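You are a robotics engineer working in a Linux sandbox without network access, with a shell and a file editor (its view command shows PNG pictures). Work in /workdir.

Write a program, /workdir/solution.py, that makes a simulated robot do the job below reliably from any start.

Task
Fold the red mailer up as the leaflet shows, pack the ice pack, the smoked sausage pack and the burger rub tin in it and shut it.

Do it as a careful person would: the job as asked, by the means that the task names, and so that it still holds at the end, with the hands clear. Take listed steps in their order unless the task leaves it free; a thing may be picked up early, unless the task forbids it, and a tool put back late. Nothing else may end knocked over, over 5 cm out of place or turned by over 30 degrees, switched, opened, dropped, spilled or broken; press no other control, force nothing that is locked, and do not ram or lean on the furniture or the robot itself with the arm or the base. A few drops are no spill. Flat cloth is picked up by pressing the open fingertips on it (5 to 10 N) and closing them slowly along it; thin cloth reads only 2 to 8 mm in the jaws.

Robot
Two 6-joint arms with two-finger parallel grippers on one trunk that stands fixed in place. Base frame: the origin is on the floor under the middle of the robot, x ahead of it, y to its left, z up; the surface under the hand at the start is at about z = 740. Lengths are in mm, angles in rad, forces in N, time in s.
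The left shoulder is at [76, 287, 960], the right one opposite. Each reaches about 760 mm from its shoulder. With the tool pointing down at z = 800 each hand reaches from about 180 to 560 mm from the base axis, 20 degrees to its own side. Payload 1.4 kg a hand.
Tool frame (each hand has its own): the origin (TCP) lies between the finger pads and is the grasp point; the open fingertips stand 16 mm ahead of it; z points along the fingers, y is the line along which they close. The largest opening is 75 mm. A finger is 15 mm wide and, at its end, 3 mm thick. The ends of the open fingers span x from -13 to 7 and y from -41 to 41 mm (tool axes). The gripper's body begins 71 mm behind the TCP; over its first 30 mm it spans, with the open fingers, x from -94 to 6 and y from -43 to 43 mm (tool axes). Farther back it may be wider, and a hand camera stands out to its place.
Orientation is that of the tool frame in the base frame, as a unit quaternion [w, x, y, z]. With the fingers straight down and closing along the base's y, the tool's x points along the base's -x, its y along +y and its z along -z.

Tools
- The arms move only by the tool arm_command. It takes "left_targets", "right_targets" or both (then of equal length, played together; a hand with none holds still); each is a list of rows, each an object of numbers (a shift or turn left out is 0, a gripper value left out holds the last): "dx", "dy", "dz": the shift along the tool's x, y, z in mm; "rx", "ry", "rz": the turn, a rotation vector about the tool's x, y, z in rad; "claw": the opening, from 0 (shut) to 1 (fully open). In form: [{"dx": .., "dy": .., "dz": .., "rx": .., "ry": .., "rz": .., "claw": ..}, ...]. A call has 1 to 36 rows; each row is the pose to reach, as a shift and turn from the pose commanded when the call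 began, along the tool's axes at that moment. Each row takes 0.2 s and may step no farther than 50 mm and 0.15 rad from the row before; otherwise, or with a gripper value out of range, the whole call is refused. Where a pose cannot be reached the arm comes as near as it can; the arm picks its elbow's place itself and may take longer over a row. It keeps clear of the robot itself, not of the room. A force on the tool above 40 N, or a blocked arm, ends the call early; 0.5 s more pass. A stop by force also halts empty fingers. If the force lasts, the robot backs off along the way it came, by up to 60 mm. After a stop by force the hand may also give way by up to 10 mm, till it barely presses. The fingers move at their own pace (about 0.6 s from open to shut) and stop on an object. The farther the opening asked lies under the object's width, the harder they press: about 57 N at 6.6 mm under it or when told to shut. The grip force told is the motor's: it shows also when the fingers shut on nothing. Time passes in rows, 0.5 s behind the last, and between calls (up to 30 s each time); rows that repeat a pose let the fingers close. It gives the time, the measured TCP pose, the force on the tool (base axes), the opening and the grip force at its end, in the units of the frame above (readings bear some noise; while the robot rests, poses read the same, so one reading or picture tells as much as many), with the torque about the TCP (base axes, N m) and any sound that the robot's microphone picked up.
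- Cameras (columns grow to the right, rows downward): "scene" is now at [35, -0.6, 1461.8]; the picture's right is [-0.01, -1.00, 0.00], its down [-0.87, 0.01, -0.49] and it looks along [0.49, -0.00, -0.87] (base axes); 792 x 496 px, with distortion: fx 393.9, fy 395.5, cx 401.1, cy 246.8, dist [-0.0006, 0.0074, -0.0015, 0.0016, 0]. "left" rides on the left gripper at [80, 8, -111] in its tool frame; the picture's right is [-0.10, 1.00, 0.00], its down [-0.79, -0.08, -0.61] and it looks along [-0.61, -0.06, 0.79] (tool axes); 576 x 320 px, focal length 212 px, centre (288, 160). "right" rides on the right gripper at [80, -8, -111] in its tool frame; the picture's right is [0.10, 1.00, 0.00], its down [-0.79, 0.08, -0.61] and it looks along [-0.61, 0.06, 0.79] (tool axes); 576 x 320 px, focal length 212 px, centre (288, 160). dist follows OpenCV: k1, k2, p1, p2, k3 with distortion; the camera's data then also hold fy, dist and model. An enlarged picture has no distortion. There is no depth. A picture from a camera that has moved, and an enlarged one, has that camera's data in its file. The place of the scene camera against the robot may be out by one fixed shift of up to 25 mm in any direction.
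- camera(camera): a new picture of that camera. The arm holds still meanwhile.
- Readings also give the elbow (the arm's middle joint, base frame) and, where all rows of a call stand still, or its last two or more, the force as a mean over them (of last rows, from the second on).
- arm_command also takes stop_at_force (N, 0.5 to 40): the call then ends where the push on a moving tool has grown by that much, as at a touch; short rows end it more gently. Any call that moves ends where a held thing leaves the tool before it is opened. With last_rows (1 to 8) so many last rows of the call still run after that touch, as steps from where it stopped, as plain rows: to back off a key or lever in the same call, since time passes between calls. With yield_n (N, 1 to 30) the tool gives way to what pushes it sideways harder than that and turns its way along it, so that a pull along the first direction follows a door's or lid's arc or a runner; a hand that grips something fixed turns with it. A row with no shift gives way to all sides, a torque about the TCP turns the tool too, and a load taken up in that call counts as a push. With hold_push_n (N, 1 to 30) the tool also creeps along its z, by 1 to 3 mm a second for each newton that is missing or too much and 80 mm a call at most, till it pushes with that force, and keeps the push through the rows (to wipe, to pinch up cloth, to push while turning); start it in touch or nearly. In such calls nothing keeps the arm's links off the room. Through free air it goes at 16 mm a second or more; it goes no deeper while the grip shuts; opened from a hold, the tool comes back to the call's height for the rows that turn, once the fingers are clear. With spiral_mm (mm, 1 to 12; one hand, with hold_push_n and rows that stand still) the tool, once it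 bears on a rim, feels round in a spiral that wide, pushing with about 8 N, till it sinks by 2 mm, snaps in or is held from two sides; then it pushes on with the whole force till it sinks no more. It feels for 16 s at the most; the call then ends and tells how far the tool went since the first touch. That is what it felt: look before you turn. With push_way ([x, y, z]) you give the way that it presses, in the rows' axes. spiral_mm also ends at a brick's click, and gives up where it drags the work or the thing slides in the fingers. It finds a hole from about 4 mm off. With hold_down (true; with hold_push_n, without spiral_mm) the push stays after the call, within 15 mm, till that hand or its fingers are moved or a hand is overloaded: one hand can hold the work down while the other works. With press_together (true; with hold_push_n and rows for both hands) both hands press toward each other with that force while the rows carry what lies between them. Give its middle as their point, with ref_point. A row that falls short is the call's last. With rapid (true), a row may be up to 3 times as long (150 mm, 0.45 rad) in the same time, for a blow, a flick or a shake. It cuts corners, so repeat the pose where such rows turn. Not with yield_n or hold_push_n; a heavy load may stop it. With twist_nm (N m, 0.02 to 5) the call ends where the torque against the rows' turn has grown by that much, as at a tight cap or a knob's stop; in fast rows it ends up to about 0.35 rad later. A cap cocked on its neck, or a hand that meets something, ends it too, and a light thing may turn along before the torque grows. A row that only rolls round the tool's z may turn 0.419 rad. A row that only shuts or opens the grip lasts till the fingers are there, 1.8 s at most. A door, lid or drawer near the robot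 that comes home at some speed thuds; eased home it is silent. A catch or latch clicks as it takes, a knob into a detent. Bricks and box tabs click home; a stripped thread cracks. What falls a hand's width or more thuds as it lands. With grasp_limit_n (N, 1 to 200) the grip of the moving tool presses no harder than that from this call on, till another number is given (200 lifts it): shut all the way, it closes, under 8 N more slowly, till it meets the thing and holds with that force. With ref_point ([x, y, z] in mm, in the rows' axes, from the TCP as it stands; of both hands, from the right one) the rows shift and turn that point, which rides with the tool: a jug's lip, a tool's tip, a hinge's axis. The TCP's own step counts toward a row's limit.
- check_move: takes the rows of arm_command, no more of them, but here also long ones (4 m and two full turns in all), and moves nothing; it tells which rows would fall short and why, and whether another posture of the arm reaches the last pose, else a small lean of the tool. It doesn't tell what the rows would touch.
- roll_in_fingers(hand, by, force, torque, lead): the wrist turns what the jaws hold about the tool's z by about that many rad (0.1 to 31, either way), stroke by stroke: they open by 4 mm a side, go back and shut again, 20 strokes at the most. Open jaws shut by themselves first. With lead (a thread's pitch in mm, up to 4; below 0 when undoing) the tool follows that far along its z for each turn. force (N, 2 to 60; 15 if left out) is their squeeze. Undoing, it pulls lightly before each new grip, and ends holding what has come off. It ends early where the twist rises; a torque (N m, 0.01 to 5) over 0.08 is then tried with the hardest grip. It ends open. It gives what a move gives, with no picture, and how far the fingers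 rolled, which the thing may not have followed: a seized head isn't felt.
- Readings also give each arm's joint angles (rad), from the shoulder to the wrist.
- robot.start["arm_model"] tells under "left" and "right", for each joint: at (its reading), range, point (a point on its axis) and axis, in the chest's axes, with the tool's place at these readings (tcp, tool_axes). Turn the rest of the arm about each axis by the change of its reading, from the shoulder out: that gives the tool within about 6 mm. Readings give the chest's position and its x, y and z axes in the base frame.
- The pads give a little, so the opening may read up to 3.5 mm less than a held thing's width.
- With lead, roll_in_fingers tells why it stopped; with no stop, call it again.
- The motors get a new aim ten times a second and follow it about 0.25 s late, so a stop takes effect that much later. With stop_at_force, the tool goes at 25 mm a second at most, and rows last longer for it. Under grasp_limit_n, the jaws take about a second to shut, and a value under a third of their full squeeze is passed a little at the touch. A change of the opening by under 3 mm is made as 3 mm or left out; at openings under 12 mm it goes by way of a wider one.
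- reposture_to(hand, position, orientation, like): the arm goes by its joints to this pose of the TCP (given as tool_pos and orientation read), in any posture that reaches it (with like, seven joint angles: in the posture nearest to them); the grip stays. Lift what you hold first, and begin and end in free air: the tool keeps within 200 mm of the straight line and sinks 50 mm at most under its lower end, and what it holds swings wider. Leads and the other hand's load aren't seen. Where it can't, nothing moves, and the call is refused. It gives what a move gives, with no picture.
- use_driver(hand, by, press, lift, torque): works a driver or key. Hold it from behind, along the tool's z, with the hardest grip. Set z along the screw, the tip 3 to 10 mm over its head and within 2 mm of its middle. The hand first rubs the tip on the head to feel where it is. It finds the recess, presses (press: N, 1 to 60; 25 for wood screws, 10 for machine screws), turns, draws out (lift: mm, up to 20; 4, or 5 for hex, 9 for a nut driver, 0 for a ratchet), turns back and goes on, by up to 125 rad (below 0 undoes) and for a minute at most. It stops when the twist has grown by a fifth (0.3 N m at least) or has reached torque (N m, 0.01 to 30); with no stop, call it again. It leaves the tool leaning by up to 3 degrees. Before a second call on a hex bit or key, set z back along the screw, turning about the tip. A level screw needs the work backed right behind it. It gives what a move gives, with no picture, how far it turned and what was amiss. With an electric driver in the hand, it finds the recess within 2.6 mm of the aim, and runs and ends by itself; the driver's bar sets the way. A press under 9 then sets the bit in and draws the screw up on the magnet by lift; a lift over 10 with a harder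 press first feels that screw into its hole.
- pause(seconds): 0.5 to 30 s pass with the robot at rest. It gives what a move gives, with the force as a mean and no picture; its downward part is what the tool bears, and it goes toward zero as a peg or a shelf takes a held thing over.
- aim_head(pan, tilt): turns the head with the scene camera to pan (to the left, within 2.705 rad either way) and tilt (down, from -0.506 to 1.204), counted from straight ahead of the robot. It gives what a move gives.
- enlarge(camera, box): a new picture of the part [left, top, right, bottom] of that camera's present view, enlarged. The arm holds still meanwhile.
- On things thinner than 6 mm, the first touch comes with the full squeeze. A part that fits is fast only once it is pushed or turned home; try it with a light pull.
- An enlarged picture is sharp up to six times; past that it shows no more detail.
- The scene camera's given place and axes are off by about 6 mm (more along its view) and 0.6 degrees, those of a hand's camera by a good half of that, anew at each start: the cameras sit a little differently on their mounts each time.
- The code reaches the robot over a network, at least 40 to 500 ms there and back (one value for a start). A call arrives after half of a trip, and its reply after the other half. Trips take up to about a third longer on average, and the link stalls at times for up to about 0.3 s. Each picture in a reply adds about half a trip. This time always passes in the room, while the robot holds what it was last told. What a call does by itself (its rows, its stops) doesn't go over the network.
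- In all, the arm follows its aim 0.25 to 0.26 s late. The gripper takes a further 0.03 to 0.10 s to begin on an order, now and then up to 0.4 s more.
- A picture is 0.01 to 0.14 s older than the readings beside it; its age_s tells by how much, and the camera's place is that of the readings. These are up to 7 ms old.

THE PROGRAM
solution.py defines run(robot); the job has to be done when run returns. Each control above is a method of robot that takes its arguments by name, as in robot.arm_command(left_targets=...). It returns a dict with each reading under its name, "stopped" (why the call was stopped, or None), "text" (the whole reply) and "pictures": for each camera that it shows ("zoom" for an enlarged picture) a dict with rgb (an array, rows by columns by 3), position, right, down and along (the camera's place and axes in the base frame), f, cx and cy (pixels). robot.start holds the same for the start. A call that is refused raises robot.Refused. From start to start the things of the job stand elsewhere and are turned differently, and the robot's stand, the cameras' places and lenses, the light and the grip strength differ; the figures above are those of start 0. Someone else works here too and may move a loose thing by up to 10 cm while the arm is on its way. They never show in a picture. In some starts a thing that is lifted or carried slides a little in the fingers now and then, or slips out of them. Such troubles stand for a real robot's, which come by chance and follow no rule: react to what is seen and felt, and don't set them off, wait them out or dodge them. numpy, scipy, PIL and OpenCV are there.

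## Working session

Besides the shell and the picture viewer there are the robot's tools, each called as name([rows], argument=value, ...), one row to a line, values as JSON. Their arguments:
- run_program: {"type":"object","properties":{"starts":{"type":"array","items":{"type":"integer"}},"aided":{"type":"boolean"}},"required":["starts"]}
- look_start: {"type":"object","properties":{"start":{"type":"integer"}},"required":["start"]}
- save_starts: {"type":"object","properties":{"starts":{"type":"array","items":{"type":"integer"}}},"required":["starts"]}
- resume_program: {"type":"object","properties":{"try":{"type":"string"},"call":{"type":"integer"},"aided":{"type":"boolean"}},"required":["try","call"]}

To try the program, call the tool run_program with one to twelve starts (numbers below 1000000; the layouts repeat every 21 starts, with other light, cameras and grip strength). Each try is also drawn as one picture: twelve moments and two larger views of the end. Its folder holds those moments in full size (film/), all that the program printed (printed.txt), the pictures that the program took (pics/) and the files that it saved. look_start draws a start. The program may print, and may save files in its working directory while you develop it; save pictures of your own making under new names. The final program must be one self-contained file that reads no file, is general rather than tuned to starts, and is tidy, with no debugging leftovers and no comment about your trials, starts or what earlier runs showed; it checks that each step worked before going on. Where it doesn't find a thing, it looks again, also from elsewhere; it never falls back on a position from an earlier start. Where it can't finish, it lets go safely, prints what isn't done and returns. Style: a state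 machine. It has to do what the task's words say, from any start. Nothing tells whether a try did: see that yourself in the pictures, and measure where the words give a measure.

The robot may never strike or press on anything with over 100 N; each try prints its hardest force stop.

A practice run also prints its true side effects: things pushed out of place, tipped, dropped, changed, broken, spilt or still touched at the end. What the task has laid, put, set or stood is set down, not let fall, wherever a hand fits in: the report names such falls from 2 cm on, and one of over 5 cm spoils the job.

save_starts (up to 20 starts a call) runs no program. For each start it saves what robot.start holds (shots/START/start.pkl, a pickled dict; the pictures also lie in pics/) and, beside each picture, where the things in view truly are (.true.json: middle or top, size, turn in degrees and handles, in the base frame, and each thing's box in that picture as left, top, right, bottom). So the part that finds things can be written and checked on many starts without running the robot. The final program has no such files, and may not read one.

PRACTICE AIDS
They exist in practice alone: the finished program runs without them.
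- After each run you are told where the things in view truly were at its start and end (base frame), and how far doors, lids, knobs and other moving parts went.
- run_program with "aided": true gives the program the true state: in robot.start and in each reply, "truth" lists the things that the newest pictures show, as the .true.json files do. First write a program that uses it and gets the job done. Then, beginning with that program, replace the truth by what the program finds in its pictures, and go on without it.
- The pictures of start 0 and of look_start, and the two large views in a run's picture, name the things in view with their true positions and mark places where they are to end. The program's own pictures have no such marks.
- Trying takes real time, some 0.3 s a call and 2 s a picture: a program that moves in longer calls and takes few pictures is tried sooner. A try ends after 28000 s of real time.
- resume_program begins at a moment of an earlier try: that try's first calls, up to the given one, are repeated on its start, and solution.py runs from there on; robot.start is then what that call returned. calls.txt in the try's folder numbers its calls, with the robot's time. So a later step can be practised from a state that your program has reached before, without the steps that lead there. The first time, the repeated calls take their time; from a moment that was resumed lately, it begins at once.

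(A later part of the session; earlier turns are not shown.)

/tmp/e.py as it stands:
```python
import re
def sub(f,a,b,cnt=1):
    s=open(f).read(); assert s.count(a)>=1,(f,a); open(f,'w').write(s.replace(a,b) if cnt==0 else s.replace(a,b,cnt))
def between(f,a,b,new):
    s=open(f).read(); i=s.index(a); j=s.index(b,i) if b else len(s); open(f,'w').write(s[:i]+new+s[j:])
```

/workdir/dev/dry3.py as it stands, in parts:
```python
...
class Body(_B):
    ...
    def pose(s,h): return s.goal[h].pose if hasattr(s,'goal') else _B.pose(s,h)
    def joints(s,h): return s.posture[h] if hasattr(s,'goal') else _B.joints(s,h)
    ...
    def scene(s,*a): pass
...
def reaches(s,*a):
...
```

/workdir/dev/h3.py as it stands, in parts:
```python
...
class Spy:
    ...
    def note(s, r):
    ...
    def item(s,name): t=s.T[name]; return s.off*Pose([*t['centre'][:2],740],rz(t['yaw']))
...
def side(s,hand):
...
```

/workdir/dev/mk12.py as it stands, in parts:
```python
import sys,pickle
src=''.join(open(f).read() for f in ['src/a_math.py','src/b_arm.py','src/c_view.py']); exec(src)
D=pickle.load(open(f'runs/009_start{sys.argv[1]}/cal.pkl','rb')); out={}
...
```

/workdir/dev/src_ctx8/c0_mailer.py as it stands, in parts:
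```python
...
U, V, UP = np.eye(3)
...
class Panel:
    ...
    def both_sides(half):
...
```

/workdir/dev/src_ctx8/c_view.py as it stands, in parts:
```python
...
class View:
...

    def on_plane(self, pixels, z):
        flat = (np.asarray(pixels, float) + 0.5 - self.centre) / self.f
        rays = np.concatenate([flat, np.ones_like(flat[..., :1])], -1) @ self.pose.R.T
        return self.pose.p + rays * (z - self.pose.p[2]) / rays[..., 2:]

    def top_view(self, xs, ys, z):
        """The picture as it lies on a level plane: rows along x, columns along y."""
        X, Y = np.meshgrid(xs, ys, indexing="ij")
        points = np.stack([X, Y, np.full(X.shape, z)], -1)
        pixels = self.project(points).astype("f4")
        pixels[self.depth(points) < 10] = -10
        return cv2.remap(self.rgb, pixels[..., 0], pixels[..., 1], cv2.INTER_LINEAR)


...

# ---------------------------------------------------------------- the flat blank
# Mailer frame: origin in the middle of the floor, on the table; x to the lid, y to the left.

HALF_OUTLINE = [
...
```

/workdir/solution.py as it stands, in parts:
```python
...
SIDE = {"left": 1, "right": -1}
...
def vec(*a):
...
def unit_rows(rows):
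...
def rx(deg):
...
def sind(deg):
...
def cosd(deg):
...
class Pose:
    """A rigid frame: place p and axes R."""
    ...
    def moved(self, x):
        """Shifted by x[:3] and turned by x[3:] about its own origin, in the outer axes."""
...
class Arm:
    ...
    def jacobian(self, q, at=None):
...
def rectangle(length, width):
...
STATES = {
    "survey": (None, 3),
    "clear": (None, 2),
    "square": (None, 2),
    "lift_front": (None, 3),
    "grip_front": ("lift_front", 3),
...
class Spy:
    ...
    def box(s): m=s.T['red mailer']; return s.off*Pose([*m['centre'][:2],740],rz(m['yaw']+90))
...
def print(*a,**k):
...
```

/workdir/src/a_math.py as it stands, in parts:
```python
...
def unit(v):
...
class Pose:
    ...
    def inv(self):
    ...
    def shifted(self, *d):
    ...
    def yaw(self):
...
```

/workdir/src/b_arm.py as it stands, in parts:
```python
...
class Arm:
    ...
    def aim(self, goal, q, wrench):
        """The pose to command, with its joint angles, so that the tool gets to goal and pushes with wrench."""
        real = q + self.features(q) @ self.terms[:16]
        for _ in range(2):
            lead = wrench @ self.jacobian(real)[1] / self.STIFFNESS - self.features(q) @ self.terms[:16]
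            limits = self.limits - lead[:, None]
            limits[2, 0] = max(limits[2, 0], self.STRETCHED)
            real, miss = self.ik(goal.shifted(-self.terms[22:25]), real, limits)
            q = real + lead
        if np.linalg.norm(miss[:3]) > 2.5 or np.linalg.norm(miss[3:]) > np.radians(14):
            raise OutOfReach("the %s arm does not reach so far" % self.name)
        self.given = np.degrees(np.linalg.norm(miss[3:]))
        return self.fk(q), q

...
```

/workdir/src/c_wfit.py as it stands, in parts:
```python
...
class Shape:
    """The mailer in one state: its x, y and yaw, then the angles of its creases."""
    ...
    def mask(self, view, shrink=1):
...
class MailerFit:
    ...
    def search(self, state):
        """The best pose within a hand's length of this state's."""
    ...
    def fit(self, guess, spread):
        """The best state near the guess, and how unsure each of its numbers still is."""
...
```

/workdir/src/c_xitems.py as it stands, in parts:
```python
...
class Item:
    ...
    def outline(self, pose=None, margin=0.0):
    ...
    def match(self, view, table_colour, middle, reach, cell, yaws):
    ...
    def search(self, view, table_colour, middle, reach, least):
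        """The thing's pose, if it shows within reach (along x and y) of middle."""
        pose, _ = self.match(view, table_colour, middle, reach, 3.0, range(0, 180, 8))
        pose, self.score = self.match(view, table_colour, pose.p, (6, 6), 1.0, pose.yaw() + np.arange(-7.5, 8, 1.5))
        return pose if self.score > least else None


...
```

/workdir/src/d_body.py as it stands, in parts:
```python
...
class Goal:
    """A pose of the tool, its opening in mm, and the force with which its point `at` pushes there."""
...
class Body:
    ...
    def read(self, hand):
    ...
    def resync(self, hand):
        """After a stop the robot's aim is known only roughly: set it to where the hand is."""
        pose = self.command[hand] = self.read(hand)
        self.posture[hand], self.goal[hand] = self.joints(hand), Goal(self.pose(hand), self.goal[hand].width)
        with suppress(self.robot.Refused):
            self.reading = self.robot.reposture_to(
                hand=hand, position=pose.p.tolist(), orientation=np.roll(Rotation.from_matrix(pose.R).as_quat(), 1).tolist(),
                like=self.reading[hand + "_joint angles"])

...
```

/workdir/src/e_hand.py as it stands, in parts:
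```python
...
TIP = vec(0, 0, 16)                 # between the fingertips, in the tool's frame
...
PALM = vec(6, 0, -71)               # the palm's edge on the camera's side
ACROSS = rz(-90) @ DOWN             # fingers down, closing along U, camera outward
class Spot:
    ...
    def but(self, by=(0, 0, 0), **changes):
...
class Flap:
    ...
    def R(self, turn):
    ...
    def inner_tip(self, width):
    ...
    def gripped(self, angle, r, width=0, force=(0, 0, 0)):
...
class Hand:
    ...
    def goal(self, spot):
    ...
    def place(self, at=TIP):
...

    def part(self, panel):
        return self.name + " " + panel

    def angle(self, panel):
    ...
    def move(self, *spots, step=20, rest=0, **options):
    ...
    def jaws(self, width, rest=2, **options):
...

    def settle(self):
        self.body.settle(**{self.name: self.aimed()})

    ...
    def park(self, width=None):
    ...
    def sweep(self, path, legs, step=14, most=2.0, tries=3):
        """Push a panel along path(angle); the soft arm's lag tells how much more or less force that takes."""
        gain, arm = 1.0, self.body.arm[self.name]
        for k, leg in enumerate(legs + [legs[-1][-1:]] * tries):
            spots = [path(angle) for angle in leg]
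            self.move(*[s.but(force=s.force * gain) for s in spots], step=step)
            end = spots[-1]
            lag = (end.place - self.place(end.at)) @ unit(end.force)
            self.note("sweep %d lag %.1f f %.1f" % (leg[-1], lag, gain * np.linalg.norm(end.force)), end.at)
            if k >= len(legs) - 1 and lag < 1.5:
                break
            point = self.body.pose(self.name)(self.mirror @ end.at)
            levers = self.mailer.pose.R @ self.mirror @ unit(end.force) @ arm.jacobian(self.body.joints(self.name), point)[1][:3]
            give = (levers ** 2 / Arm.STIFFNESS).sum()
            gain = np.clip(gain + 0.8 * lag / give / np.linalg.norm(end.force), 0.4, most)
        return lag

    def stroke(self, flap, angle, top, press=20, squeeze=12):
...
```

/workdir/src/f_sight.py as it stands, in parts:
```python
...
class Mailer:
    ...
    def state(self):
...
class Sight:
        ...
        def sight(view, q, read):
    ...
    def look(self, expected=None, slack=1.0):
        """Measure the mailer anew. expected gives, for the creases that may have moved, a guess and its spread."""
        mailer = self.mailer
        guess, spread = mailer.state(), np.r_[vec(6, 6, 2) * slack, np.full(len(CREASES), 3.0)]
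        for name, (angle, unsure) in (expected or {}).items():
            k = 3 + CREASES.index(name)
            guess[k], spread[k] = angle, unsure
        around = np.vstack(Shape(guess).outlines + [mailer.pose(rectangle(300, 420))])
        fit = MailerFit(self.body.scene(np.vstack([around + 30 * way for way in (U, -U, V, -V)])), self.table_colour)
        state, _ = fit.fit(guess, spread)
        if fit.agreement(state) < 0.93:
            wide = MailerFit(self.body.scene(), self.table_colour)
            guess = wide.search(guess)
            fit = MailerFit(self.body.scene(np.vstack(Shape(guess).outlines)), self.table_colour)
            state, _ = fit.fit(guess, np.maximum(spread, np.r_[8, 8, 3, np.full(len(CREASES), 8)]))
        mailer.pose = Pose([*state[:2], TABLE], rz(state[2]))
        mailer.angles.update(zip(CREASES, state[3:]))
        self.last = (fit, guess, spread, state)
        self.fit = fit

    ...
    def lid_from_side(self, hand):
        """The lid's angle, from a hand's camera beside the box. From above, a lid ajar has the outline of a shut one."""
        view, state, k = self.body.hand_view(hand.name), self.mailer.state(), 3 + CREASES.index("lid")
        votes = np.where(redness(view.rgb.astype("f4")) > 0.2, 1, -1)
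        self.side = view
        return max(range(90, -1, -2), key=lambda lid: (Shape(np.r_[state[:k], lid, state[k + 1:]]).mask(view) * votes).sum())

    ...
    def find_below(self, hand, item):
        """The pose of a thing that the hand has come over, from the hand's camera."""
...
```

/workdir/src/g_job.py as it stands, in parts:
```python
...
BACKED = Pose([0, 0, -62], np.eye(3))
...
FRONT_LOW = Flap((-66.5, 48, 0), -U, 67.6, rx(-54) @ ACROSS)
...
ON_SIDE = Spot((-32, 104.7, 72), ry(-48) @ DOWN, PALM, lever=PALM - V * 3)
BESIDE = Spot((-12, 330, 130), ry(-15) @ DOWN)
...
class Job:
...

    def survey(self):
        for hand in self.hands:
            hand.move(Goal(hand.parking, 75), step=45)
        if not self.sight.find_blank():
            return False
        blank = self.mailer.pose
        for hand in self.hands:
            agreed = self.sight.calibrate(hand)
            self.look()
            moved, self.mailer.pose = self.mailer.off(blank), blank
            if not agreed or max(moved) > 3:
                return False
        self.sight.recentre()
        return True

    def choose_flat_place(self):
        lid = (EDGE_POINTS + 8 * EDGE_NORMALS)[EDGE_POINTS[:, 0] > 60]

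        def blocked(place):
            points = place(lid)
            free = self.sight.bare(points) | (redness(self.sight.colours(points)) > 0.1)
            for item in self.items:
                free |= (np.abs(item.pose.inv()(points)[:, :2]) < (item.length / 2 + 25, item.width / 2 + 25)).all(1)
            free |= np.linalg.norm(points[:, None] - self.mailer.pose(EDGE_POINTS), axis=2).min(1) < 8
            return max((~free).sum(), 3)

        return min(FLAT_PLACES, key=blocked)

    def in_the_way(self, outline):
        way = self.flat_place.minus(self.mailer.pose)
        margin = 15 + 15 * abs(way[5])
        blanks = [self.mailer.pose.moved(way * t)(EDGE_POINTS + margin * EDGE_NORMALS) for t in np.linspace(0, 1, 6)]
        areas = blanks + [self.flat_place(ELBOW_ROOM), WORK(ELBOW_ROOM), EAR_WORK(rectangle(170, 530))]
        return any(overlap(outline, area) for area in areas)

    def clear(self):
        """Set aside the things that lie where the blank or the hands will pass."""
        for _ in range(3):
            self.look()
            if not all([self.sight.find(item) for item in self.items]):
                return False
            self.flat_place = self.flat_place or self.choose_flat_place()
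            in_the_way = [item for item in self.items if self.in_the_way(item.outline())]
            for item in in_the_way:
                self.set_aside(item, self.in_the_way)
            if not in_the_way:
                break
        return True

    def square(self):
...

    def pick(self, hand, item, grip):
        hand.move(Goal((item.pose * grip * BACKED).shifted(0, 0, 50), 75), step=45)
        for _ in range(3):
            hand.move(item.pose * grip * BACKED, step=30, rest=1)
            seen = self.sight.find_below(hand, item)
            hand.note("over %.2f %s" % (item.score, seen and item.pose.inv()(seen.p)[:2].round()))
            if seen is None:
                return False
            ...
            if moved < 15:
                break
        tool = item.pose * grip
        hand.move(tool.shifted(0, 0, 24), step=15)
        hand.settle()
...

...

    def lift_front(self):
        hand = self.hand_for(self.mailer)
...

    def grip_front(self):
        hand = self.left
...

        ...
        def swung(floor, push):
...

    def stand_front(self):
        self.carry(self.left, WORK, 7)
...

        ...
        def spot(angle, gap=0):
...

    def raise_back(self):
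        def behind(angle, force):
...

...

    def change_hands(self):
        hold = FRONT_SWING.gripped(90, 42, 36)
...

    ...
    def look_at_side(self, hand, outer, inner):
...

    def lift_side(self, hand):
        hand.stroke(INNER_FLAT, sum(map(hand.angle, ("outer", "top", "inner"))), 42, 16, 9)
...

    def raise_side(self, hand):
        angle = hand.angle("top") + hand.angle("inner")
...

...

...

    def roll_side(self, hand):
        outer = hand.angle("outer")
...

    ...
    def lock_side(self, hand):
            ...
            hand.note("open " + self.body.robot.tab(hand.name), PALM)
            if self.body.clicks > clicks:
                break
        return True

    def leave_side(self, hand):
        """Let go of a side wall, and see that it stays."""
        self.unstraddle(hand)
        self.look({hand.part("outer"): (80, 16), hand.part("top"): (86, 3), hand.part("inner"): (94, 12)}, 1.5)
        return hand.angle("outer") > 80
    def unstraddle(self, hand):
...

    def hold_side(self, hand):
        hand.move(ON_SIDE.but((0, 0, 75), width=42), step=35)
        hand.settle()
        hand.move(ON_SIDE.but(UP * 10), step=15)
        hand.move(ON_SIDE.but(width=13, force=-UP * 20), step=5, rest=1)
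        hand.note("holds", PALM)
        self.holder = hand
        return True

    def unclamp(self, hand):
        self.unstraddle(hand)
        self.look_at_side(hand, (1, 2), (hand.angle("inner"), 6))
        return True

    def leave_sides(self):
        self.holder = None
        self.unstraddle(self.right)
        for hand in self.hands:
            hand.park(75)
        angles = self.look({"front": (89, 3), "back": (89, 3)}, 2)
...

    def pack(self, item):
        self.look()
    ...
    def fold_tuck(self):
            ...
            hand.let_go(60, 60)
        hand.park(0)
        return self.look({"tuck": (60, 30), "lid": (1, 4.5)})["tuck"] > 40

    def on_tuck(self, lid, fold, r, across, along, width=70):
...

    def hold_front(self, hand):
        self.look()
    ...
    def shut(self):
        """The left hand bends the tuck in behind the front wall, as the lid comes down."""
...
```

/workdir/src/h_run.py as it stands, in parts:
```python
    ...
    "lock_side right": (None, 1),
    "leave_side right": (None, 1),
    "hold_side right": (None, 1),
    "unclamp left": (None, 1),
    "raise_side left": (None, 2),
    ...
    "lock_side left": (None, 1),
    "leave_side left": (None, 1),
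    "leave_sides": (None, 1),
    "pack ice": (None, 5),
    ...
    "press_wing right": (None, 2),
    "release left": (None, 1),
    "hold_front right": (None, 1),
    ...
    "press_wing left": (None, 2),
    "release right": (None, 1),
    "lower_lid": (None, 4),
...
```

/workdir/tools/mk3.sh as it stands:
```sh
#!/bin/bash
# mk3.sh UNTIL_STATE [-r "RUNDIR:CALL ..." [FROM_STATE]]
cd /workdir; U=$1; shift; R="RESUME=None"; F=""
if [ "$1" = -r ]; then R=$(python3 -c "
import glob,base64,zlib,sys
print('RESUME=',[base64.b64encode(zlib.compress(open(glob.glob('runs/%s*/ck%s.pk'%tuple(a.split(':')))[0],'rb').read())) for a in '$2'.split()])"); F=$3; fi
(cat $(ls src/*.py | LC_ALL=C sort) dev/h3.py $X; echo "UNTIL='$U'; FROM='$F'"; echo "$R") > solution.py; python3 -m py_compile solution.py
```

```bash
cd /workdir; sed -n 80,170p src/c_view.py; cat src/c_wfit.py
```

```text
                points.append((x, y, CARD))
                normals.append((along[1], -along[0], 0))
    return np.array(points), np.array(normals)


EDGE_POINTS, EDGE_NORMALS = outline_samples()


def fit_blank(view, blank, reaches=(24, 16, 10, 5, 3, 3)):
    """Move the camera until the flat blank's outline lies on the picture's.

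    Gives the camera's pose, its covariance and the number of edge points that agree."""
    points, normals = blank(EDGE_POINTS), EDGE_NORMALS @ blank.R.T
    smooth = gaussian_filter(view.rgb.astype("f4"), (0.6, 0.6, 0))
    red, light = smooth[..., 0] - smooth[..., 1], smooth.max(2)
    level = max(np.percentile(red, 97), 20.0)
    pose, rows = view.pose, np.arange(len(points))
    for reach in reaches:
        now = view.at(pose)
        pixels = now.project(points)
        along = now.project(points + 0.5 * np.cross([0, 0, 1], normals)) - pixels
        across = along[:, ::-1] * [1, -1] / (np.linalg.norm(along, axis=1)[:, None] + 1e-9)
        across *= np.sign(((now.project(points + 0.5 * normals) - pixels) * across).sum(1))[:, None]
        steps = np.arange(-reach - 3, reach + 3.01, 0.5)
        line = pixels[:, None] + across[:, None] * steps[None, :, None]
        r, bright = sample(red, line), sample(light, line)
        drop = np.nan_to_num(r[:, :-2] - r[:, 2:])
        k = 5 + drop[:, 5:-6].argmax(1)
        good = ((now.depth(points) > 20) & (drop[rows, k] > 0.1 * level) & (r[rows, k - 4] > 0.4 * level)
                & (r[rows, k + 7] < 0.2 * level) & (bright[rows, k + 7] > 0.42 * bright[rows, k - 4]))
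        if good.sum() < 20:
            return view.pose, None, 0
        a, b, c = drop[rows, k - 1], drop[rows, k], drop[rows, k + 1]
        peak = np.clip(0.25 * (a - c) / np.minimum(a - 2 * b + c, -1e-6), -0.5, 0.5)
        found = (pixels + across * (steps[k + 1] + peak)[:, None])[good]
        for _ in range(3):
            def misses(x):
                return ((view.at(pose.moved(x)).project(points[good]) - found) * across[good]).sum(1)
            miss, J = misses(np.zeros(6)), slopes(misses, np.zeros(6), [0.1] * 3 + [1e-3] * 3)
            weight = 1 / (1 + (miss / max(0.5, reach / 4)) ** 2)
            A = J.T @ (J * weight[:, None]) + np.diag([1e-2] * 3 + [1e2] * 3)
            pose = pose.moved(-np.linalg.solve(A, J.T @ (weight * miss)))
    return pose, np.linalg.inv(A), int((np.abs(miss) < 0.7).sum())


def search_blank(view):
    """The flat blank's rough pose, found anywhere on the table, and how well it matches (0 to 1)."""
    cell = 5.0
    xs, ys = np.arange(-150, 1000, cell), np.arange(-750, 750, cell)
    top = view.top_view(xs, ys, TABLE + CARD)
    red = redness(top)
    known = top.max(2) > 0.3 * np.median(top.max(2)[red > 0.25]) if (red > 0.25).any() else red > 1
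    score = np.where(red > 0.25, 1.0, np.where(known & (red < 0), -1.0, 0.0)).astype("f4")
    best = (-np.inf, None)
    for yaw in range(-180, 180, 3):
        corners = (OUTLINE @ rz(yaw)[:2, :2].T / cell + 72)[:, ::-1]
        mask = cv2.fillPoly(np.zeros((145, 145), "u1"), [np.round(corners * 8).astype("i4")], 1, shift=3)
        rim = cv2.dilate(mask, np.ones((7, 7), "u1")) - mask
        match = cv2.matchTemplate(score, mask.astype("f4") - rim, cv2.TM_CCORR) / (mask.sum() + rim.sum())
        i, j = np.unravel_index(match.argmax(), match.shape)
        if match[i, j] > best[0]:
            best = (match[i, j], Pose([xs[i + 72], ys[j + 72], TABLE], rz(yaw)))
    return best[1], best[0]


FINGERTIPS = np.array([[6, -39.7, 16], [6, 39.7, 16]])


def find_fingertips(views, mount):
    """Pixels of the two open fingertips, from pictures of one hand's camera with the blank behind them."""
    light = np.mean([v.rgb.max(2) for v in views], 0)
    pixels = []
    for u, v in np.round(views[0].at(mount).project(FINGERTIPS)).astype(int):
        patch = light[v - 16:v + 22, u - 18:u + 19]
        dark, back = np.percentile(patch, 4), np.median(patch[:6])
        finger = np.clip((back - patch) / max(back - dark, 1.0), 0, 1)
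        finger[finger < 0.35] = 0
        width = finger.sum(1)
        narrow = np.flatnonzero(width < 1.5)
        if back - dark < 25 or not len(narrow) or narrow[-1] > len(width) - 8:
            return None
        row = narrow[-1] + 1
        top = row - (width[row] - 1.5) / (width[row] - width[row - 1])
        column = (finger[row:row + 3] * np.arange(37)).sum() / finger[row:row + 3].sum()
        pixels.append((u - 18 + column, v - 16 + top))
    return np.array(pixels)


# ---------------------------------------------------------------- the mailer in a picture

CREASES = list(PANELS)[1:]
BOUNDS = np.array([[p.outline[:, :2].min(0), p.outline[:, :2].max(0)] for p in PANELS.values()])


def rim_samples():
    """Points round every panel: the panel's number, the point, the way out of the panel, and whether it is a cut edge."""
    outlines, rows = [p.outline[:, :2].astype("f4") for p in PANELS.values()], []
    for k, panel in enumerate(PANELS.values()):
        hand = np.sign(cv2.contourArea(outlines[k], True))
        for a, b in zip(panel.outline, np.roll(panel.outline, -1, 0)):
            length = np.linalg.norm(b - a)
            for t in np.linspace(2.5, length - 2.5, int(length / 6)):
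                point, out = a + unit(b - a) * t, hand * np.cross(unit(b - a), UP)
                beyond = tuple(map(float, (point + 0.8 * out)[:2]))
                if not (abs(point[1]) > 248 and 18 < abs(point[0]) < 53):
                    rows.append((k, point, out, all(cv2.pointPolygonTest(o, beyond, False) < 0 for o in outlines)))
    return map(np.array, zip(*rows))


RIM_PANEL, RIM_POINTS, RIM_OUT, RIM_CUT = rim_samples()


class Shape:
    """The mailer in one state: its x, y and yaw, then the angles of its creases."""

    def __init__(self, state):
        frames = {"floor": Pose([*state[:2], TABLE], rz(state[2]))}
        for name, angle in zip(CREASES, state[3:]):
            frames[name] = frames[PANELS[name].parent] * PANELS[name].turned(angle)
        self.outlines = [frames[name](panel.outline) for name, panel in PANELS.items()]
        self.R, self.p = np.array([f.R for f in frames.values()]), np.array([f.p for f in frames.values()])
        R = self.R[RIM_PANEL]
        self.points = np.einsum("nij,nj->ni", R, RIM_POINTS) + self.p[RIM_PANEL]
        self.outs, self.faces = np.einsum("nij,nj->ni", R, RIM_OUT), R[:, :, 2]

    def mask(self, view, shrink=1):
        mask = np.zeros([n // shrink for n in view.rgb.shape[:2]], "u1")
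        for outline in self.outlines:
            corners = np.clip((view.project(outline) + 0.5) / shrink - 0.5, -4000, 4000)
            cv2.fillPoly(mask, [np.round(corners * 16).astype("i4")], 1, shift=4)
        return mask

    def cut_faces(self, eye):
        """Which of the rim's points lie on a cut face that is turned to the eye, with no panel in between."""
        rays = eye - self.points
        facing = RIM_CUT & ((rays * self.outs).sum(1) > 0.3 * np.linalg.norm(rays, axis=1))
        starts = (self.points[facing] - self.p[:, None]) @ self.R - UP * CARD / 2
        ways = unit_rows(rays[facing]) @ self.R
        reach = -starts[..., 2] / (ways[..., 2] + 1e-9)
        hits = (starts + ways * reach[..., None])[..., :2]
        facing[facing] = ~((reach > 1.5) & (hits > BOUNDS[:, :1]).all(2) & (hits < BOUNDS[:, 1:]).all(2)).any(0)
        return facing


def chroma(rgb):
    rgb = rgb.astype("f4")
    return (rgb[..., [0, 2]] - rgb[..., 1:2]) / (rgb.sum(-1, keepdims=True) + 10)


def is_table(rgb, colour, tolerance=0.04):
    return (np.linalg.norm(chroma(rgb) - chroma(colour), axis=-1) < tolerance) & (rgb.sum(-1) > 0.35 * colour.sum())


class MailerFit:
    """Fits the mailer's state to a picture, by its outline on the table and by its tan cut edges."""

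    def __init__(self, view, table_colour):
        self.view = view
        smooth = cv2.GaussianBlur(view.rgb.astype("f4"), (0, 0), 1.0)
        self.card, self.table = redness(smooth) > 0.2, is_table(smooth, table_colour)
        self.vote = cv2.resize(self.card.astype("f4") - self.table, None, fx=0.5, fy=0.5, interpolation=cv2.INTER_AREA)
        self.vote = self.vote[:len(smooth) // 2, :smooth.shape[1] // 2]
        self.red = cv2.GaussianBlur(view.rgb[..., 0].astype("f4") - view.rgb[..., 1], (0, 0), 0.6)
        ratio = smooth[..., 1] / (smooth[..., 0] + 5)
        inside = cv2.morphologyEx(self.card.astype("u1"), cv2.MORPH_CLOSE, np.ones((9, 9), "u1"))
        self.tan = np.clip(cv2.morphologyEx(ratio, cv2.MORPH_TOPHAT, np.ones((9, 9), "u1")), 0, 0.4) * inside
        self.tan_near = np.minimum(cv2.GaussianBlur(self.tan, (0, 0), 3) / 0.12, 1)

    def score(self, state):
        shape = Shape(state)
        cuts = self.view.project(shape.points[shape.cut_faces(self.view.pose.p)])
        return 4 * (shape.mask(self.view, 2) * self.vote).sum() + 50 * np.nansum(sample(self.tan_near, cuts))

    def agreement(self, state):
        """The share of card among the card and table that are seen where this state has the mailer."""
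        votes = self.vote[Shape(state).mask(self.view, 2) > 0]
        return (votes > 0.5).sum() / ((np.abs(votes) > 0.5).sum() + 1)

    def scan(self, state, guess, spread, k, values):
        trials = [np.where(np.arange(len(state)) == k, value, state) for value in values]
        return max(trials, key=lambda s: self.score(s) - 40 * ((s[k] - guess[k]) / spread[k]) ** 2)

    def search(self, state):
        """The best pose within a hand's length of this state's."""
        for steps in ((20, 20, 10), (7, 7, 3)):
            count = 6 if steps[0] > 10 else 2
            shifts = product(range(-count, count + 1), range(-count, count + 1), range(-3, 4))
            trials = [np.r_[state[:3] + vec(*shift) * steps, state[3:]] for shift in shifts]
            state = max(trials, key=lambda trial: (Shape(trial).mask(self.view, 2) * self.vote).sum())
        return state

    def edges(self, state, reach):
        """The rim's points that are seen, where they are seen, and the picture's direction across each."""
        shape, view = Shape(state), self.view
        pixels = view.project(shape.points)
        along = view.project(shape.points + np.cross(shape.faces, shape.outs)) - pixels
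        across = unit_rows(along[:, ::-1] * [1, -1])
        across *= np.sign(((view.project(shape.points + shape.outs) - pixels) * across).sum(1))[:, None]
        half = np.abs(((view.project(shape.points + shape.faces * CARD / 2) - pixels) * across).sum(1))
        mask = shape.mask(view).astype("f4")
        covered = np.array([sample(mask, pixels + across * d) > 0.2 for d in (-7, 5, 8)])
        cut = shape.cut_faces(view.pose.p)
        steps = np.arange(-reach - 5, reach + 5.01, 0.5)
        line, rows = pixels[:, None] + across[:, None] * steps[:, None], np.arange(len(pixels))
        card, table, red = (np.nan_to_num(sample(image.astype("f4"), line)) for image in (self.card, self.table, self.red))
        tan = np.nan_to_num(sum(sample(self.tan, line + along[:, None] * t) for t in (-3, -1.5, 0, 1.5, 3)) / 5)
        outline = ~covered[1] & ~covered[2]
        profile = np.where(outline[:, None], -np.gradient(red, axis=1) / 40, tan)
        inner, outer = np.roll(card, 10, 1), np.roll(np.where(outline[:, None], table, card), -10, 1)
        k = 10 + (profile * (inner > 0.5) * (outer > 0.5) * (1 - 0.3 * (steps / steps[-1]) ** 2))[:, 10:-10].argmax(1)
        good = ((outline | cut & covered.all(0)) & (np.linalg.norm(along, axis=1) > 0.3)
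                & (profile[rows, k] > 0.08) & (inner[rows, k] > 0.5) & (outer[rows, k] > 0.5))
        window = k[:, None] + np.arange(-5, 6)
        weights = np.maximum(profile[rows[:, None], window], 0) ** 2 + 1e-9
        offset = (weights * steps[window]).sum(1) / weights.sum(1) - np.where(outline & ~cut, half, 0)
        return good, (pixels + across * offset[:, None])[good], across[good]

    def refine(self, state, guess, spread, reaches):
        for reach in reaches:
            good, found, across = self.edges(state, reach)

            def misses(x):
                return ((self.view.project(Shape(x).points[good]) - found) * across).sum(1)

            J = slopes(misses, state, np.full(len(state), 0.05))
            for _ in range(3):
                miss = misses(state)
                weight = 0.4 / (1 + (miss / max(0.8, reach / 3)) ** 2)
                A = J.T @ (J * weight[:, None]) + np.diag(spread ** -2.0)
                state = state - np.linalg.solve(A, J.T @ (weight * miss) + (state - guess) / spread ** 2)
        return state, np.sqrt(np.diag(np.linalg.inv(A)))

    def fit(self, guess, spread):
        """The best state near the guess, and how unsure each of its numbers still is."""
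        loose = [k for k in range(3, len(guess)) if spread[k] > 4]
        state = guess
        for round_ in range(2):
            for k in (0, 1, 2):
                state = self.scan(state, guess, spread, k, state[k] + np.arange(-3, 4) * spread[k] / (2 + 3 * round_))
            for k in loose:
                values = guess[k] + np.arange(-2.5 * spread[k], 2.5 * spread[k], 3)
                state = self.scan(state, guess, spread, k, values[(values > -10) & (values < 175)])
        return self.refine(state, guess, spread, (8, 5, 3, 2))
```

```bash
cd /workdir; grep "aside" runs/06[347]*/log.txt | grep None | cut -c1-140; for d in runs/06[347]*/; do echo $d $(sed -n '/== survey ok/,/== clear/p' $d/log.txt | grep  "aside" | awk '{print $4, ($5=="None"?"None":"")}' | tr '\n' ' '); done | cut -c6-
```

```text
runs/063_start2/log.txt:121 r aside bur None at -103,504,241 err 2,-2,-3 F 2,-1,-2 w75/0 | 
runs/063_start2/log.txt:129 r aside bur None at -103,504,241 err 2,-2,-3 F 2,-1,-2 w75/0 | 
runs/063_start2/log.txt:137 r aside bur None at -103,504,241 err 2,-2,-3 F 2,-1,-2 w75/0 | 
runs/063_start2/log.txt:698 r aside bur None at -158,493,246 err -1,-1,2 F 0,-0,-1 w75/0 | 
runs/063_start2/log.txt:706 r aside bur None at -158,493,246 err -1,-1,2 F 0,-0,-1 w75/0 | 
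runs/063_start2/log.txt:714 r aside bur None at -158,493,246 err -1,-1,2 F 0,-0,-1 w75/0 | 
runs/063_start2/log.txt:722 r aside bur None at -158,493,246 err -1,-1,2 F 0,-0,-1 w75/0 | 
runs/063_start2/log.txt:730 r aside bur None at -158,493,246 err -1,-1,2 F 0,-0,-1 w75/0 | 
063_start0/ ice bur
063_start1/ ice smo
063_start10/ smo
063_start18/ ice smo
063_start2/ ice bur None bur None bur None
063_start3/ smo bur
063_start4/ ice
063_start6/ ice bur
063_start7/ ice
063_start8/ smo bur
064_start1/ ice smo
064_start10/ smo
064_start11/ bur
064_start12/ ice
064_start14/ ice smo
064_start15/ ice bur
064_start16/ ice
064_start17/ smo
064_start2/ ice bur
064_start3/ smo bur
064_start5/ ice bur
064_start9/ ice smo
067_start21/ ice bur
067_start22/ ice smo
067_start23/ ice bur
067_start24/ smo bur
067_start25/ ice
067_start27/ ice bur bur bur
067_start28/ ice
067_start29/ smo bur
067_start34/
067_start35/ ice smo
067_start39/ ice smo
067_start40/ ice bur
```

```bash
cd /workdir; cp -r src /tmp/src_067; cat > /tmp/ed.py <<'E'
exec(open('/tmp/e.py').read())
g='src/g_job.py'
sub(g,'''            if not in_the_way:
                break
        return True
''','''            if not in_the_way:
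                return True
        return not any(self.in_the_way(item.outline(margin=-20)) for item in in_the_way)
''')
between(g,'    def pick(self, hand, item, grip):','        tool = item.pose * grip\n        hand.move(tool.shifted(0, 0, 24)','''    def come_over(self, hand, item, grip):
        """Bring the hand over a thing by its own camera. Where glare hides the thing, it looks from either side."""
        asides = [0, 55, -55]
        hand.move(Goal((item.pose * grip * BACKED).shifted(0, 0, 50), 75), step=45)
        for _ in range(5):
            tool = item.pose * grip * BACKED
            hand.move(tool.shifted(tool.R[:, 1] * asides[0]), step=30, rest=1)
            seen = self.sight.find_below(hand, item)
            hand.note("over %d %s" % (asides[0], seen and item.pose.inv()(seen.p)[:2].round()))
            if seen is None:
                asides = [aside for aside in asides[1:] if self.body.reaches(hand.name, [tool.shifted(tool.R[:, 1] * aside)])]
                if not asides:
                    return False
            else:
                moved, item.pose = np.linalg.norm(seen.p - item.pose.p), seen
                if moved < 15:
                    return True
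        return False

    def pick(self, hand, item, grip):
        if not self.come_over(hand, item, grip):
            return False
''')
sub(g,'''            if self.body.clicks > clicks:
                break
        return True

    def leave_side(self, hand):
        """Let go of a side wall, and see that it stays."""
        self.unstraddle(hand)
''','''            if self.body.clicks > clicks:
                break
        self.unstraddle(hand)
''')
between(g,'    def hold_side(self, hand):','    def leave_sides(self):','''    def hold_side(self, hand):
        """The palm rests on the locked wall and keeps the box in place."""
        self.holder = hand
        hand.move(ON_SIDE.but(UP * 75, width=42), step=35)
        hand.settle()
        hand.move(ON_SIDE.but(UP * 10), step=15)
        hand.move(ON_SIDE.but(force=-UP * 8), step=5, rest=2)
        hand.jaws(16, 3)
        hand.jaws(13, 3)
        pressing = hand.move(ON_SIDE.but(force=-UP * 20), step=5, rest=1)
        hand.note("holds", PALM)
        return pressing

    def unclamp(self, hand):
        self.unstraddle(hand)
        self.look_at_side(hand, (1, 2), (hand.angle("inner"), 6))
        return hand.is_at(hand.goal(BESIDE).pose)

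''')
sub(g,'''        hand.park(0)
        return True
''','''        hand.park(0)
        return hand.is_at(hand.parking)
''')
e='src/e_hand.py'
sub(e,'''    def part(self, panel):''','''    def is_at(self, pose):
        return np.linalg.norm(self.body.pose(self.name).p - pose.p) < 25

    def part(self, panel):''')
h='src/h_run.py'
sub(h,'    "leave_side right": (None, 1),\n','')
sub(h,'    "leave_side left": (None, 1),\n','')
sub(h,'"hold_side right": (None, 1)','"hold_side right": (None, 3)')
sub(h,'"unclamp left": (None, 1)','"unclamp left": (None, 2)')
sub(h,'"release left": (None, 1)','"release left": (None, 2)')
sub(h,'"release right": (None, 1)','"release right": (None, 2)')
sub('src/b_arm.py','        self.given = np.degrees(np.linalg.norm(miss[3:]))\n','')
E
python3 /tmp/ed.py; grep -n "given" dev/*.py | head; grep -h "FAILED" runs/06[47]*/log.txt | awk '{print $2,$3}' | sort | uniq -c; grep -h "PRINT" runs/06[347]*/log.txt | cut -c1-200
```

```text
dev/dry3.py:47:    if s.given>1 and J and not J.probing: J.body.note('given',-s.given,s.name[0])
dev/dry3.py:62:    b=J.body; lim={'arms':30,'body':10,'joint':2,'table':15,'given':-3}
      1 back_ear right
      1 leave_side right
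      3 pack ice
      6 pack tin
      3 press_home FAILED
      1 roll_side right
PRINT lift_front: the left arm does not reach so far
PRINT lift_front: the left arm does not reach so far
PRINT lift_front: the left arm does not reach so far
```

```bash
cd /workdir; cat > /tmp/ed.py <<'E'
exec(open('/tmp/e.py').read())
sub('dev/dry3.py',"if s.given>1 and","if getattr(s,'given',0)>1 and")
f='src/f_sight.py'
sub(f,'        self.last = (fit, guess, spread, state)\n','        self.last = (fit, guess, spread, state)  # dev\n')
sub(f,'        self.side = view\n','        self.side = view  # dev\n')
sub(f,'state, _ = fit.fit(','state = fit.fit(',0)
w='src/c_wfit.py'
sub(w,'        return state, np.sqrt(np.diag(np.linalg.inv(A)))\n','        return state\n')
sub(w,'"""The best state near the guess, and how unsure each of its numbers still is."""','"""The best state near the guess."""')
sub(w,"        hand = np.sign(cv2.contourArea(outlines[k], True))","        winding = np.sign(cv2.contourArea(outlines[k], True))")
sub(w,"hand * np.cross(unit(b - a), UP)","winding * np.cross(unit(b - a), UP)")
i='src/c_xitems.py'
sub(i,'''        pose, self.score = self.match(view, table_colour, pose.p, (6, 6), 1.0, pose.yaw() + np.arange(-7.5, 8, 1.5))
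        return pose if self.score > least else None''','''        pose, score = self.match(view, table_colour, pose.p, (6, 6), 1.0, pose.yaw() + np.arange(-7.5, 8, 1.5))
        self.score = score  # dev
        return pose if score > least else None''')
sub('src/e_hand.py','''            gain = np.clip(gain + 0.8 * lag / give / np.linalg.norm(end.force), 0.4, most)
        return lag
''','''            gain = np.clip(gain + 0.8 * lag / give / np.linalg.norm(end.force), 0.4, most)
''')
sub('src/c_view.py','''# ---------------------------------------------------------------- the flat blank
# Mailer frame: origin in the middle of the floor, on the table; x to the lid, y to the left.
''','''# ---------------------------------------------------------------- the flat blank
''')
a='src/a_math.py'
s=open(a).read()
open(a,'w').write('''"""Folds the red mailer, packs the ice pack, the smoked sausage pack and the burger rub tin, and shuts it.

The job is a state machine (STATES, at the end). Each state does one step of the leaflet and checks it, by a picture
or by the hand's readings. The flat blank serves first as a target that shows how the soft arms and the cameras truly
lie. From then on the hands are led in the mailer's own frame, which is measured again after each step.
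Lengths are in mm, forces in N, and angles in degrees, but for joint angles and rotation vectors.
"""
'''+s)
E
python3 /tmp/ed.py
cat > tools/final.py <<'E'
"""Builds the clean solution.py from src/ and lists names that nothing uses."""
import ast, glob, re, collections
src = ''.join(open(f).read() for f in sorted(glob.glob('/workdir/src/*.py')))
def is_note(v):
    if isinstance(v, ast.Tuple): return all(map(is_note, v.elts))
    return isinstance(v, ast.Call) and isinstance(v.func, ast.Attribute) and v.func.attr == 'note'
drop = set()
for n in ast.walk(ast.parse(src)):
    if isinstance(n, ast.Expr) and is_note(n.value): drop |= set(range(n.lineno, n.end_lineno + 1))
out = ''.join(l for k, l in enumerate(src.splitlines(True), 1) if k not in drop and not l.rstrip().endswith('# dev'))
tree = ast.parse(out); open('/workdir/solution.py', 'w').write(out)
loads = collections.Counter(n.id if isinstance(n, ast.Name) else n.attr for n in ast.walk(tree) if isinstance(n, (ast.Name, ast.Attribute)) and isinstance(n.ctx, ast.Load))
states = ' '.join(re.findall(r'^    "(\w+)[ "]', out, re.M)).split()
for n in ast.walk(tree):
    if isinstance(n, (ast.FunctionDef, ast.ClassDef)) and not loads[n.name] and n.name not in states + ['run'] and not n.name.startswith('__'): print('unused def', n.name)
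    if isinstance(n, ast.Attribute) and isinstance(n.ctx, ast.Store) and not loads[n.attr]: print('unused attr', n.attr)
    if isinstance(n, ast.Name) and isinstance(n.ctx, ast.Store) and not loads[n.id] and n.id != '_': print('unused name', n.id)
    if isinstance(n, (ast.Import, ast.ImportFrom)):
        for a in n.names:
            if not loads[a.asname or a.name]: print('unused import', a.name)
    if isinstance(n, ast.FunctionDef):
        used = {m.id for m in ast.walk(n) if isinstance(m, ast.Name) and isinstance(m.ctx, ast.Load)}
        for name in {m.id for m in ast.walk(n) if isinstance(m, ast.Name) and isinstance(m.ctx, ast.Store)} | {a.arg for a in n.args.args}:
            if name not in used | {'_', 'self'}: print('unused local', n.name, name)
print(len(out.splitlines()), 'lines; long:', [(k, len(l)) for k, l in enumerate(out.splitlines(), 1) if len(l) > 120])
E
python3 tools/final.py; grep -n -i -E "note|start [0-9]|run [0-9]|truth|\.tab\(|open\(" solution.py
```

```text
unused def on_plane
unused local coloured table_colour
2011 lines; long: [(258, 129), (459, 122), (568, 123), (767, 121), (793, 123), (818, 125), (986, 129), (998, 121), (1003, 121), (1006, 123), (1011, 124), (1155, 121), (1158, 125), (1316, 124), (1318, 134), (1364, 126), (1485, 127), (1505, 121), (1702, 122), (1761, 128), (1797, 130), (1905, 131)]
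```

```bash
cd /workdir; awk 'length>120 {print FILENAME": "$0}' src/*.py | grep -v "note("
```

```text
src/c0_mailer.py:         "front": Panel("floor", (-66.5, 0), -U, both_sides([(-123.5, 0), (-127, 8), (-134.1, 11), (-134.1, 105), (-66.5, 105)])),
src/c_wfit.py:     """Points round every panel: the panel's number, the point, the way out of the panel, and whether it is a cut edge."""
src/c_wfit.py:         card, table, red = (np.nan_to_num(sample(image.astype("f4"), line)) for image in (self.card, self.table, self.red))
src/d_body.py:             count = int(max(max(np.linalg.norm(w[:3]) / step, np.linalg.norm(w[3:]) / 0.145) for w in ways.values())) + 1
src/d_body.py:         targets = {h + "_targets": [self.row(h, pose, goal.width) for pose, _, goal in poses] for h, poses in rows.items()}
src/d_body.py:                 hand=hand, position=pose.p.tolist(), orientation=np.roll(Rotation.from_matrix(pose.R).as_quat(), 1).tolist(),
src/e_hand.py:             levers = self.mailer.pose.R @ self.mirror @ unit(end.force) @ arm.jacobian(self.body.joints(self.name), point)[1][:3]
src/e_hand.py:         self.move(spot.but(at=flap.inner_tip(37 + flap.length * cosd(angle) / 2), width=30, force=-UP * 9, lever=middle),
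src/e_hand.py:         self.move(spot.but(width=26, force=spot.force - flap.out * squeeze * 0.2), step=6, rest=2, grasp_limit_n=squeeze)
src/e_hand.py:         self.move(spot.but(R=flap.R(top + 2), width=75), spot.but(R=flap.R(top), width=75, force=-UP * 3), step=10, rest=2)
src/e_hand.py:         """Take a raised flap by its faces, righting it as the jaws shut. Gives the fingertips' distance from the crease."""
src/f_sight.py:         """The lid's angle, from a hand's camera beside the box. From above, a lid ajar has the outline of a shut one."""
src/f_sight.py:         return max(range(90, -1, -2), key=lambda lid: (Shape(np.r_[state[:k], lid, state[k + 1:]]).mask(view) * votes).sum())
src/g_job.py:                     first, tip, last = (pose.moved(way * t)(45 * U + SIDE[hand.name] * 110 * across) for t in (0, share, 1))
src/g_job.py:                     goals[hand.name] = Goal(Pose(tip + UP * height - R @ TIP, R), 0, pull * unit_rows(last - first) - UP * force, TIP)
src/g_job.py:                 asides = [aside for aside in asides[1:] if self.body.reaches(hand.name, [tool.shifted(tool.R[:, 1] * aside)])]
src/g_job.py:         self.left.move(swung(0, 0), swung(15, 1.5), swung(30, 2), swung(45, 2.5), swung(60, 3), swung(72, 3), step=15, rest=15)
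src/g_job.py:             way, normal = lean @ vec(-end * sind(angle), cosd(angle), 0), lean @ vec(-end * cosd(angle), -sind(angle), 0)
src/g_job.py:         pose = mark.search(self.body.scene(middle + rectangle(260, 320)), self.sight.table_colour, middle, (40, 66), 0.45)
src/g_job.py:         return Spot(frame([264.2 + r, 35, 0]), self.tuck().R(60), HEEL + V * width / 2, width, frame.R @ vec(-along, 0, across))
src/g_job.py:         hand.move(FRONT_LOW.gripped(90, 92, 24), FRONT_LOW.gripped(90, 110, 24).but(V * 150, R=rx(-40) @ rz(-45) @ DOWN), step=30)
src/g_job.py:         hand.move(Spot((0, 200, 190), rx(-15) @ rz(-40) @ DOWN, width=75), Spot((0, 235, 115), rx(-30) @ ACROSS), step=40, rest=20)
```

```bash
cd /workdir; cat > /tmp/ed.py <<'E'
exec(open('/tmp/e.py').read())
sub('src/c0_mailer.py','''both_sides([(-123.5, 0), (-127, 8), (-134.1, 11), (-134.1, 105), (-66.5, 105)])),''','''both_sides([(-123.5, 0), (-127, 8), (-134.1, 11), (-134.1, 105),
                                                            (-66.5, 105)])),''')
w='src/c_wfit.py'
sub(w,'"""Points round every panel: the panel\'s number, the point, the way out of the panel, and whether it is a cut edge."""','"""Points round every panel: its number, the point, the way out of the panel, and whether the edge is a cut."""')
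sub(w,'''line)) for image in (self.card, self.table, self.red))''','''line))
                            for image in (self.card, self.table, self.red))''')
between('src/c_view.py','    def on_plane(','    def top_view(','')
d='src/d_body.py'
sub(d,'''            count = int(max(max(np.linalg.norm(w[:3]) / step, np.linalg.norm(w[3:]) / 0.145) for w in ways.values())) + 1''','''            count = 1 + int(max(max(np.linalg.norm(w[:3]) / step, np.linalg.norm(w[3:]) / 0.145)
                                for w in ways.values()))''')
sub(d,'''for pose, _, goal in poses] for h, poses in rows.items()}
        if any''','''for pose, _, goal in poses]
                   for h, poses in rows.items()}
        if any''')
between(d,'''        with suppress(self.robot.Refused):''','''    def settle(''','''        orientation = np.roll(Rotation.from_matrix(pose.R).as_quat(), 1)
        with suppress(self.robot.Refused):
            self.reading = self.robot.reposture_to(hand=hand, position=pose.p.tolist(), orientation=orientation.tolist(),
                                                   like=self.reading[hand + "_joint angles"])

''')
sub(d,'''            self.reading = self.robot.reposture_to(hand=hand, position=pose.p.tolist(), orientation=orientation.tolist(),
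                                                   like=self.reading[hand + "_joint angles"])''','''            self.reading = self.robot.reposture_to(hand=hand, like=self.reading[hand + "_joint angles"],
                                                   position=pose.p.tolist(), orientation=orientation.tolist())''')
e='src/e_hand.py'
sub(e,'''            levers = self.mailer.pose.R @ self.mirror @ unit(end.force) @ arm.jacobian(self.body.joints(self.name), point)[1][:3]
''','''            J = arm.jacobian(self.body.joints(self.name), point)[1][:3]
            levers = self.mailer.pose.R @ self.mirror @ unit(end.force) @ J
''')
sub(e,'''        self.move(spot.but(at=flap.inner_tip(37 + flap.length * cosd(angle) / 2), width=30, force=-UP * 9, lever=middle),
                  step=6, rest=3, grasp_limit_n=7)''','''        at = flap.inner_tip(37 + flap.length * cosd(angle) / 2)
        self.move(spot.but(at=at, width=30, force=-UP * 9, lever=middle), step=6, rest=3, grasp_limit_n=7)''')
sub(e,'''squeeze * 0.2), step=6, rest=2, grasp_limit_n=squeeze)''','''squeeze * 0.2),
                  step=6, rest=2, grasp_limit_n=squeeze)''')
sub(e,'''force=-UP * 3), step=10, rest=2)''','''force=-UP * 3),
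                  step=10, rest=2)''')
sub(e,'''"""Take a raised flap by its faces, righting it as the jaws shut. Gives the fingertips' distance from the crease."""''','''"""Take a raised flap by its faces, righting it as the jaws shut. Gives the grip's distance from the crease."""''')
f='src/f_sight.py'
sub(f,'''"""The lid's angle, from a hand's camera beside the box. From above, a lid ajar has the outline of a shut one."""''','''"""The lid's angle, from a hand's camera beside the box. From above, a lid ajar looks like a shut one."""''')
sub(f,'''        return max(range(90, -1, -2), key=lambda lid: (Shape(np.r_[state[:k], lid, state[k + 1:]]).mask(view) * votes).sum())''','''        return max(range(90, -1, -2),
                   key=lambda lid: (Shape(np.r_[state[:k], lid, state[k + 1:]]).mask(view) * votes).sum())''')
g='src/g_job.py'
sub(g,'''                    first, tip, last = (pose.moved(way * t)(45 * U + SIDE[hand.name] * 110 * across) for t in (0, share, 1))
''','''                    point = 45 * U + SIDE[hand.name] * 110 * across
                    first, tip, last = (pose.moved(way * t)(point) for t in (0, share, 1))
''')
sub(g,'''                    goals[hand.name] = Goal(Pose(tip + UP * height - R @ TIP, R), 0, pull * unit_rows(last - first) - UP * force, TIP)''','''                    push = pull * unit_rows(last - first) - UP * force
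                    goals[hand.name] = Goal(Pose(tip + UP * height - R @ TIP, R), 0, push, TIP)''')
sub(g,'''                asides = [aside for aside in asides[1:] if self.body.reaches(hand.name, [tool.shifted(tool.R[:, 1] * aside)])]''','''                asides = [a for a in asides[1:] if self.body.reaches(hand.name, [tool.shifted(tool.R[:, 1] * a)])]''')
sub(g,'''swung(72, 3), step=15, rest=15)''','''swung(72, 3),
                       step=15, rest=15)''')
sub(g,'''            way, normal = lean @ vec(-end * sind(angle), cosd(angle), 0), lean @ vec(-end * cosd(angle), -sind(angle), 0)''','''            way = lean @ vec(-end * sind(angle), cosd(angle), 0)
            normal = lean @ vec(-end * cosd(angle), -sind(angle), 0)''')
sub(g,'''        pose = mark.search(self.body.scene(middle + rectangle(260, 320)), self.sight.table_colour, middle, (40, 66), 0.45)''','''        view = self.body.scene(middle + rectangle(260, 320))
        pose = mark.search(view, self.sight.table_colour, middle, (40, 66), 0.45)''')
sub(g,'''HEEL + V * width / 2, width, frame.R @ vec(-along, 0, across))''','''HEEL + V * width / 2, width,
                    frame.R @ vec(-along, 0, across))''')
sub(g,'''FRONT_LOW.gripped(90, 92, 24), FRONT_LOW.gripped(90, 110, 24)''','''FRONT_LOW.gripped(90, 92, 24),
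                  FRONT_LOW.gripped(90, 110, 24)''')
sub(g,'''rx(-30) @ ACROSS), step=40, rest=20)''','''rx(-30) @ ACROSS),
                  step=40, rest=20)''')
# docstrings for the states that had none
for head,doc in {
 'def survey(self):':'Find the blank, and set both arms by it. It must not have moved meanwhile.',
 'def choose_flat_place(self):':'The place where the flat lid has the most room.',
 'def in_the_way(self, outline):':'Whether the blank or the hands will pass over this outline.',
 'def lift_front(self):':'Stroke the front wall up till a finger can get under it.',
 'def grip_front(self):':'The left hand takes the front wall by its faces and folds it past upright.',
 'def stand_front(self):':'The left hand holds the front wall upright, and the floor down by it.',
 'def raise_back(self):':'The right hand gets under the lid and sweeps the back wall up past upright.',
 'def change_hands(self):':'The right hand takes over the front wall, so that the left is free for its own side.',
 'def lift_side(self, hand):':'Stroke an inner side wall up till a finger can get under it.',
 'def raise_side(self, hand):':'Take an inner side wall by its faces, bend it, and swing the outer wall up by it.',
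 'def roll_side(self, hand):':'One finger rolls the inner wall over the ears, and the jaws bring it down against them.',
 'def pack(self, item):':'Find a thing anew, carry it in from the side and lay it in the box.',
 'def hold_front(self, hand):':'A hand holds the box by its front wall while the other works on the lid.',
}.items():
    sub(g,'    '+head+'\n','    '+head+'\n        """'+doc+'"""\n')
E
python3 /tmp/ed.py; python3 tools/final.py; python3 -m py_compile solution.py; tools/mk3.sh end; python3 dev/dry3.py "368 0 2" lift_front end 2>&1 | tail -12
```

```text
unused local coloured table_colour
2035 lines; long: []
   raise_back : r under joint=4(r3)
   lift_side right : look table=5(rknuckle)!!
   lift_side left : look table=5(lknuckle)!!
   clamp : r behind joint=4(r4)
   clamp : look joint=2(r4)
  FALSE lock_side right
  FALSE lock_side left
  FALSE leave_sides
   pack sausage : l over 0 [0. 0.] body=0(lcam)!!
   pack sausage : l picked body=-12(lcam)!!
   pack sausage : l placed body=-3(lcam)!!
  rows 2351 calls 333
```

```bash
cd /workdir; tools/mk3.sh square
```

```text
(no output)
```

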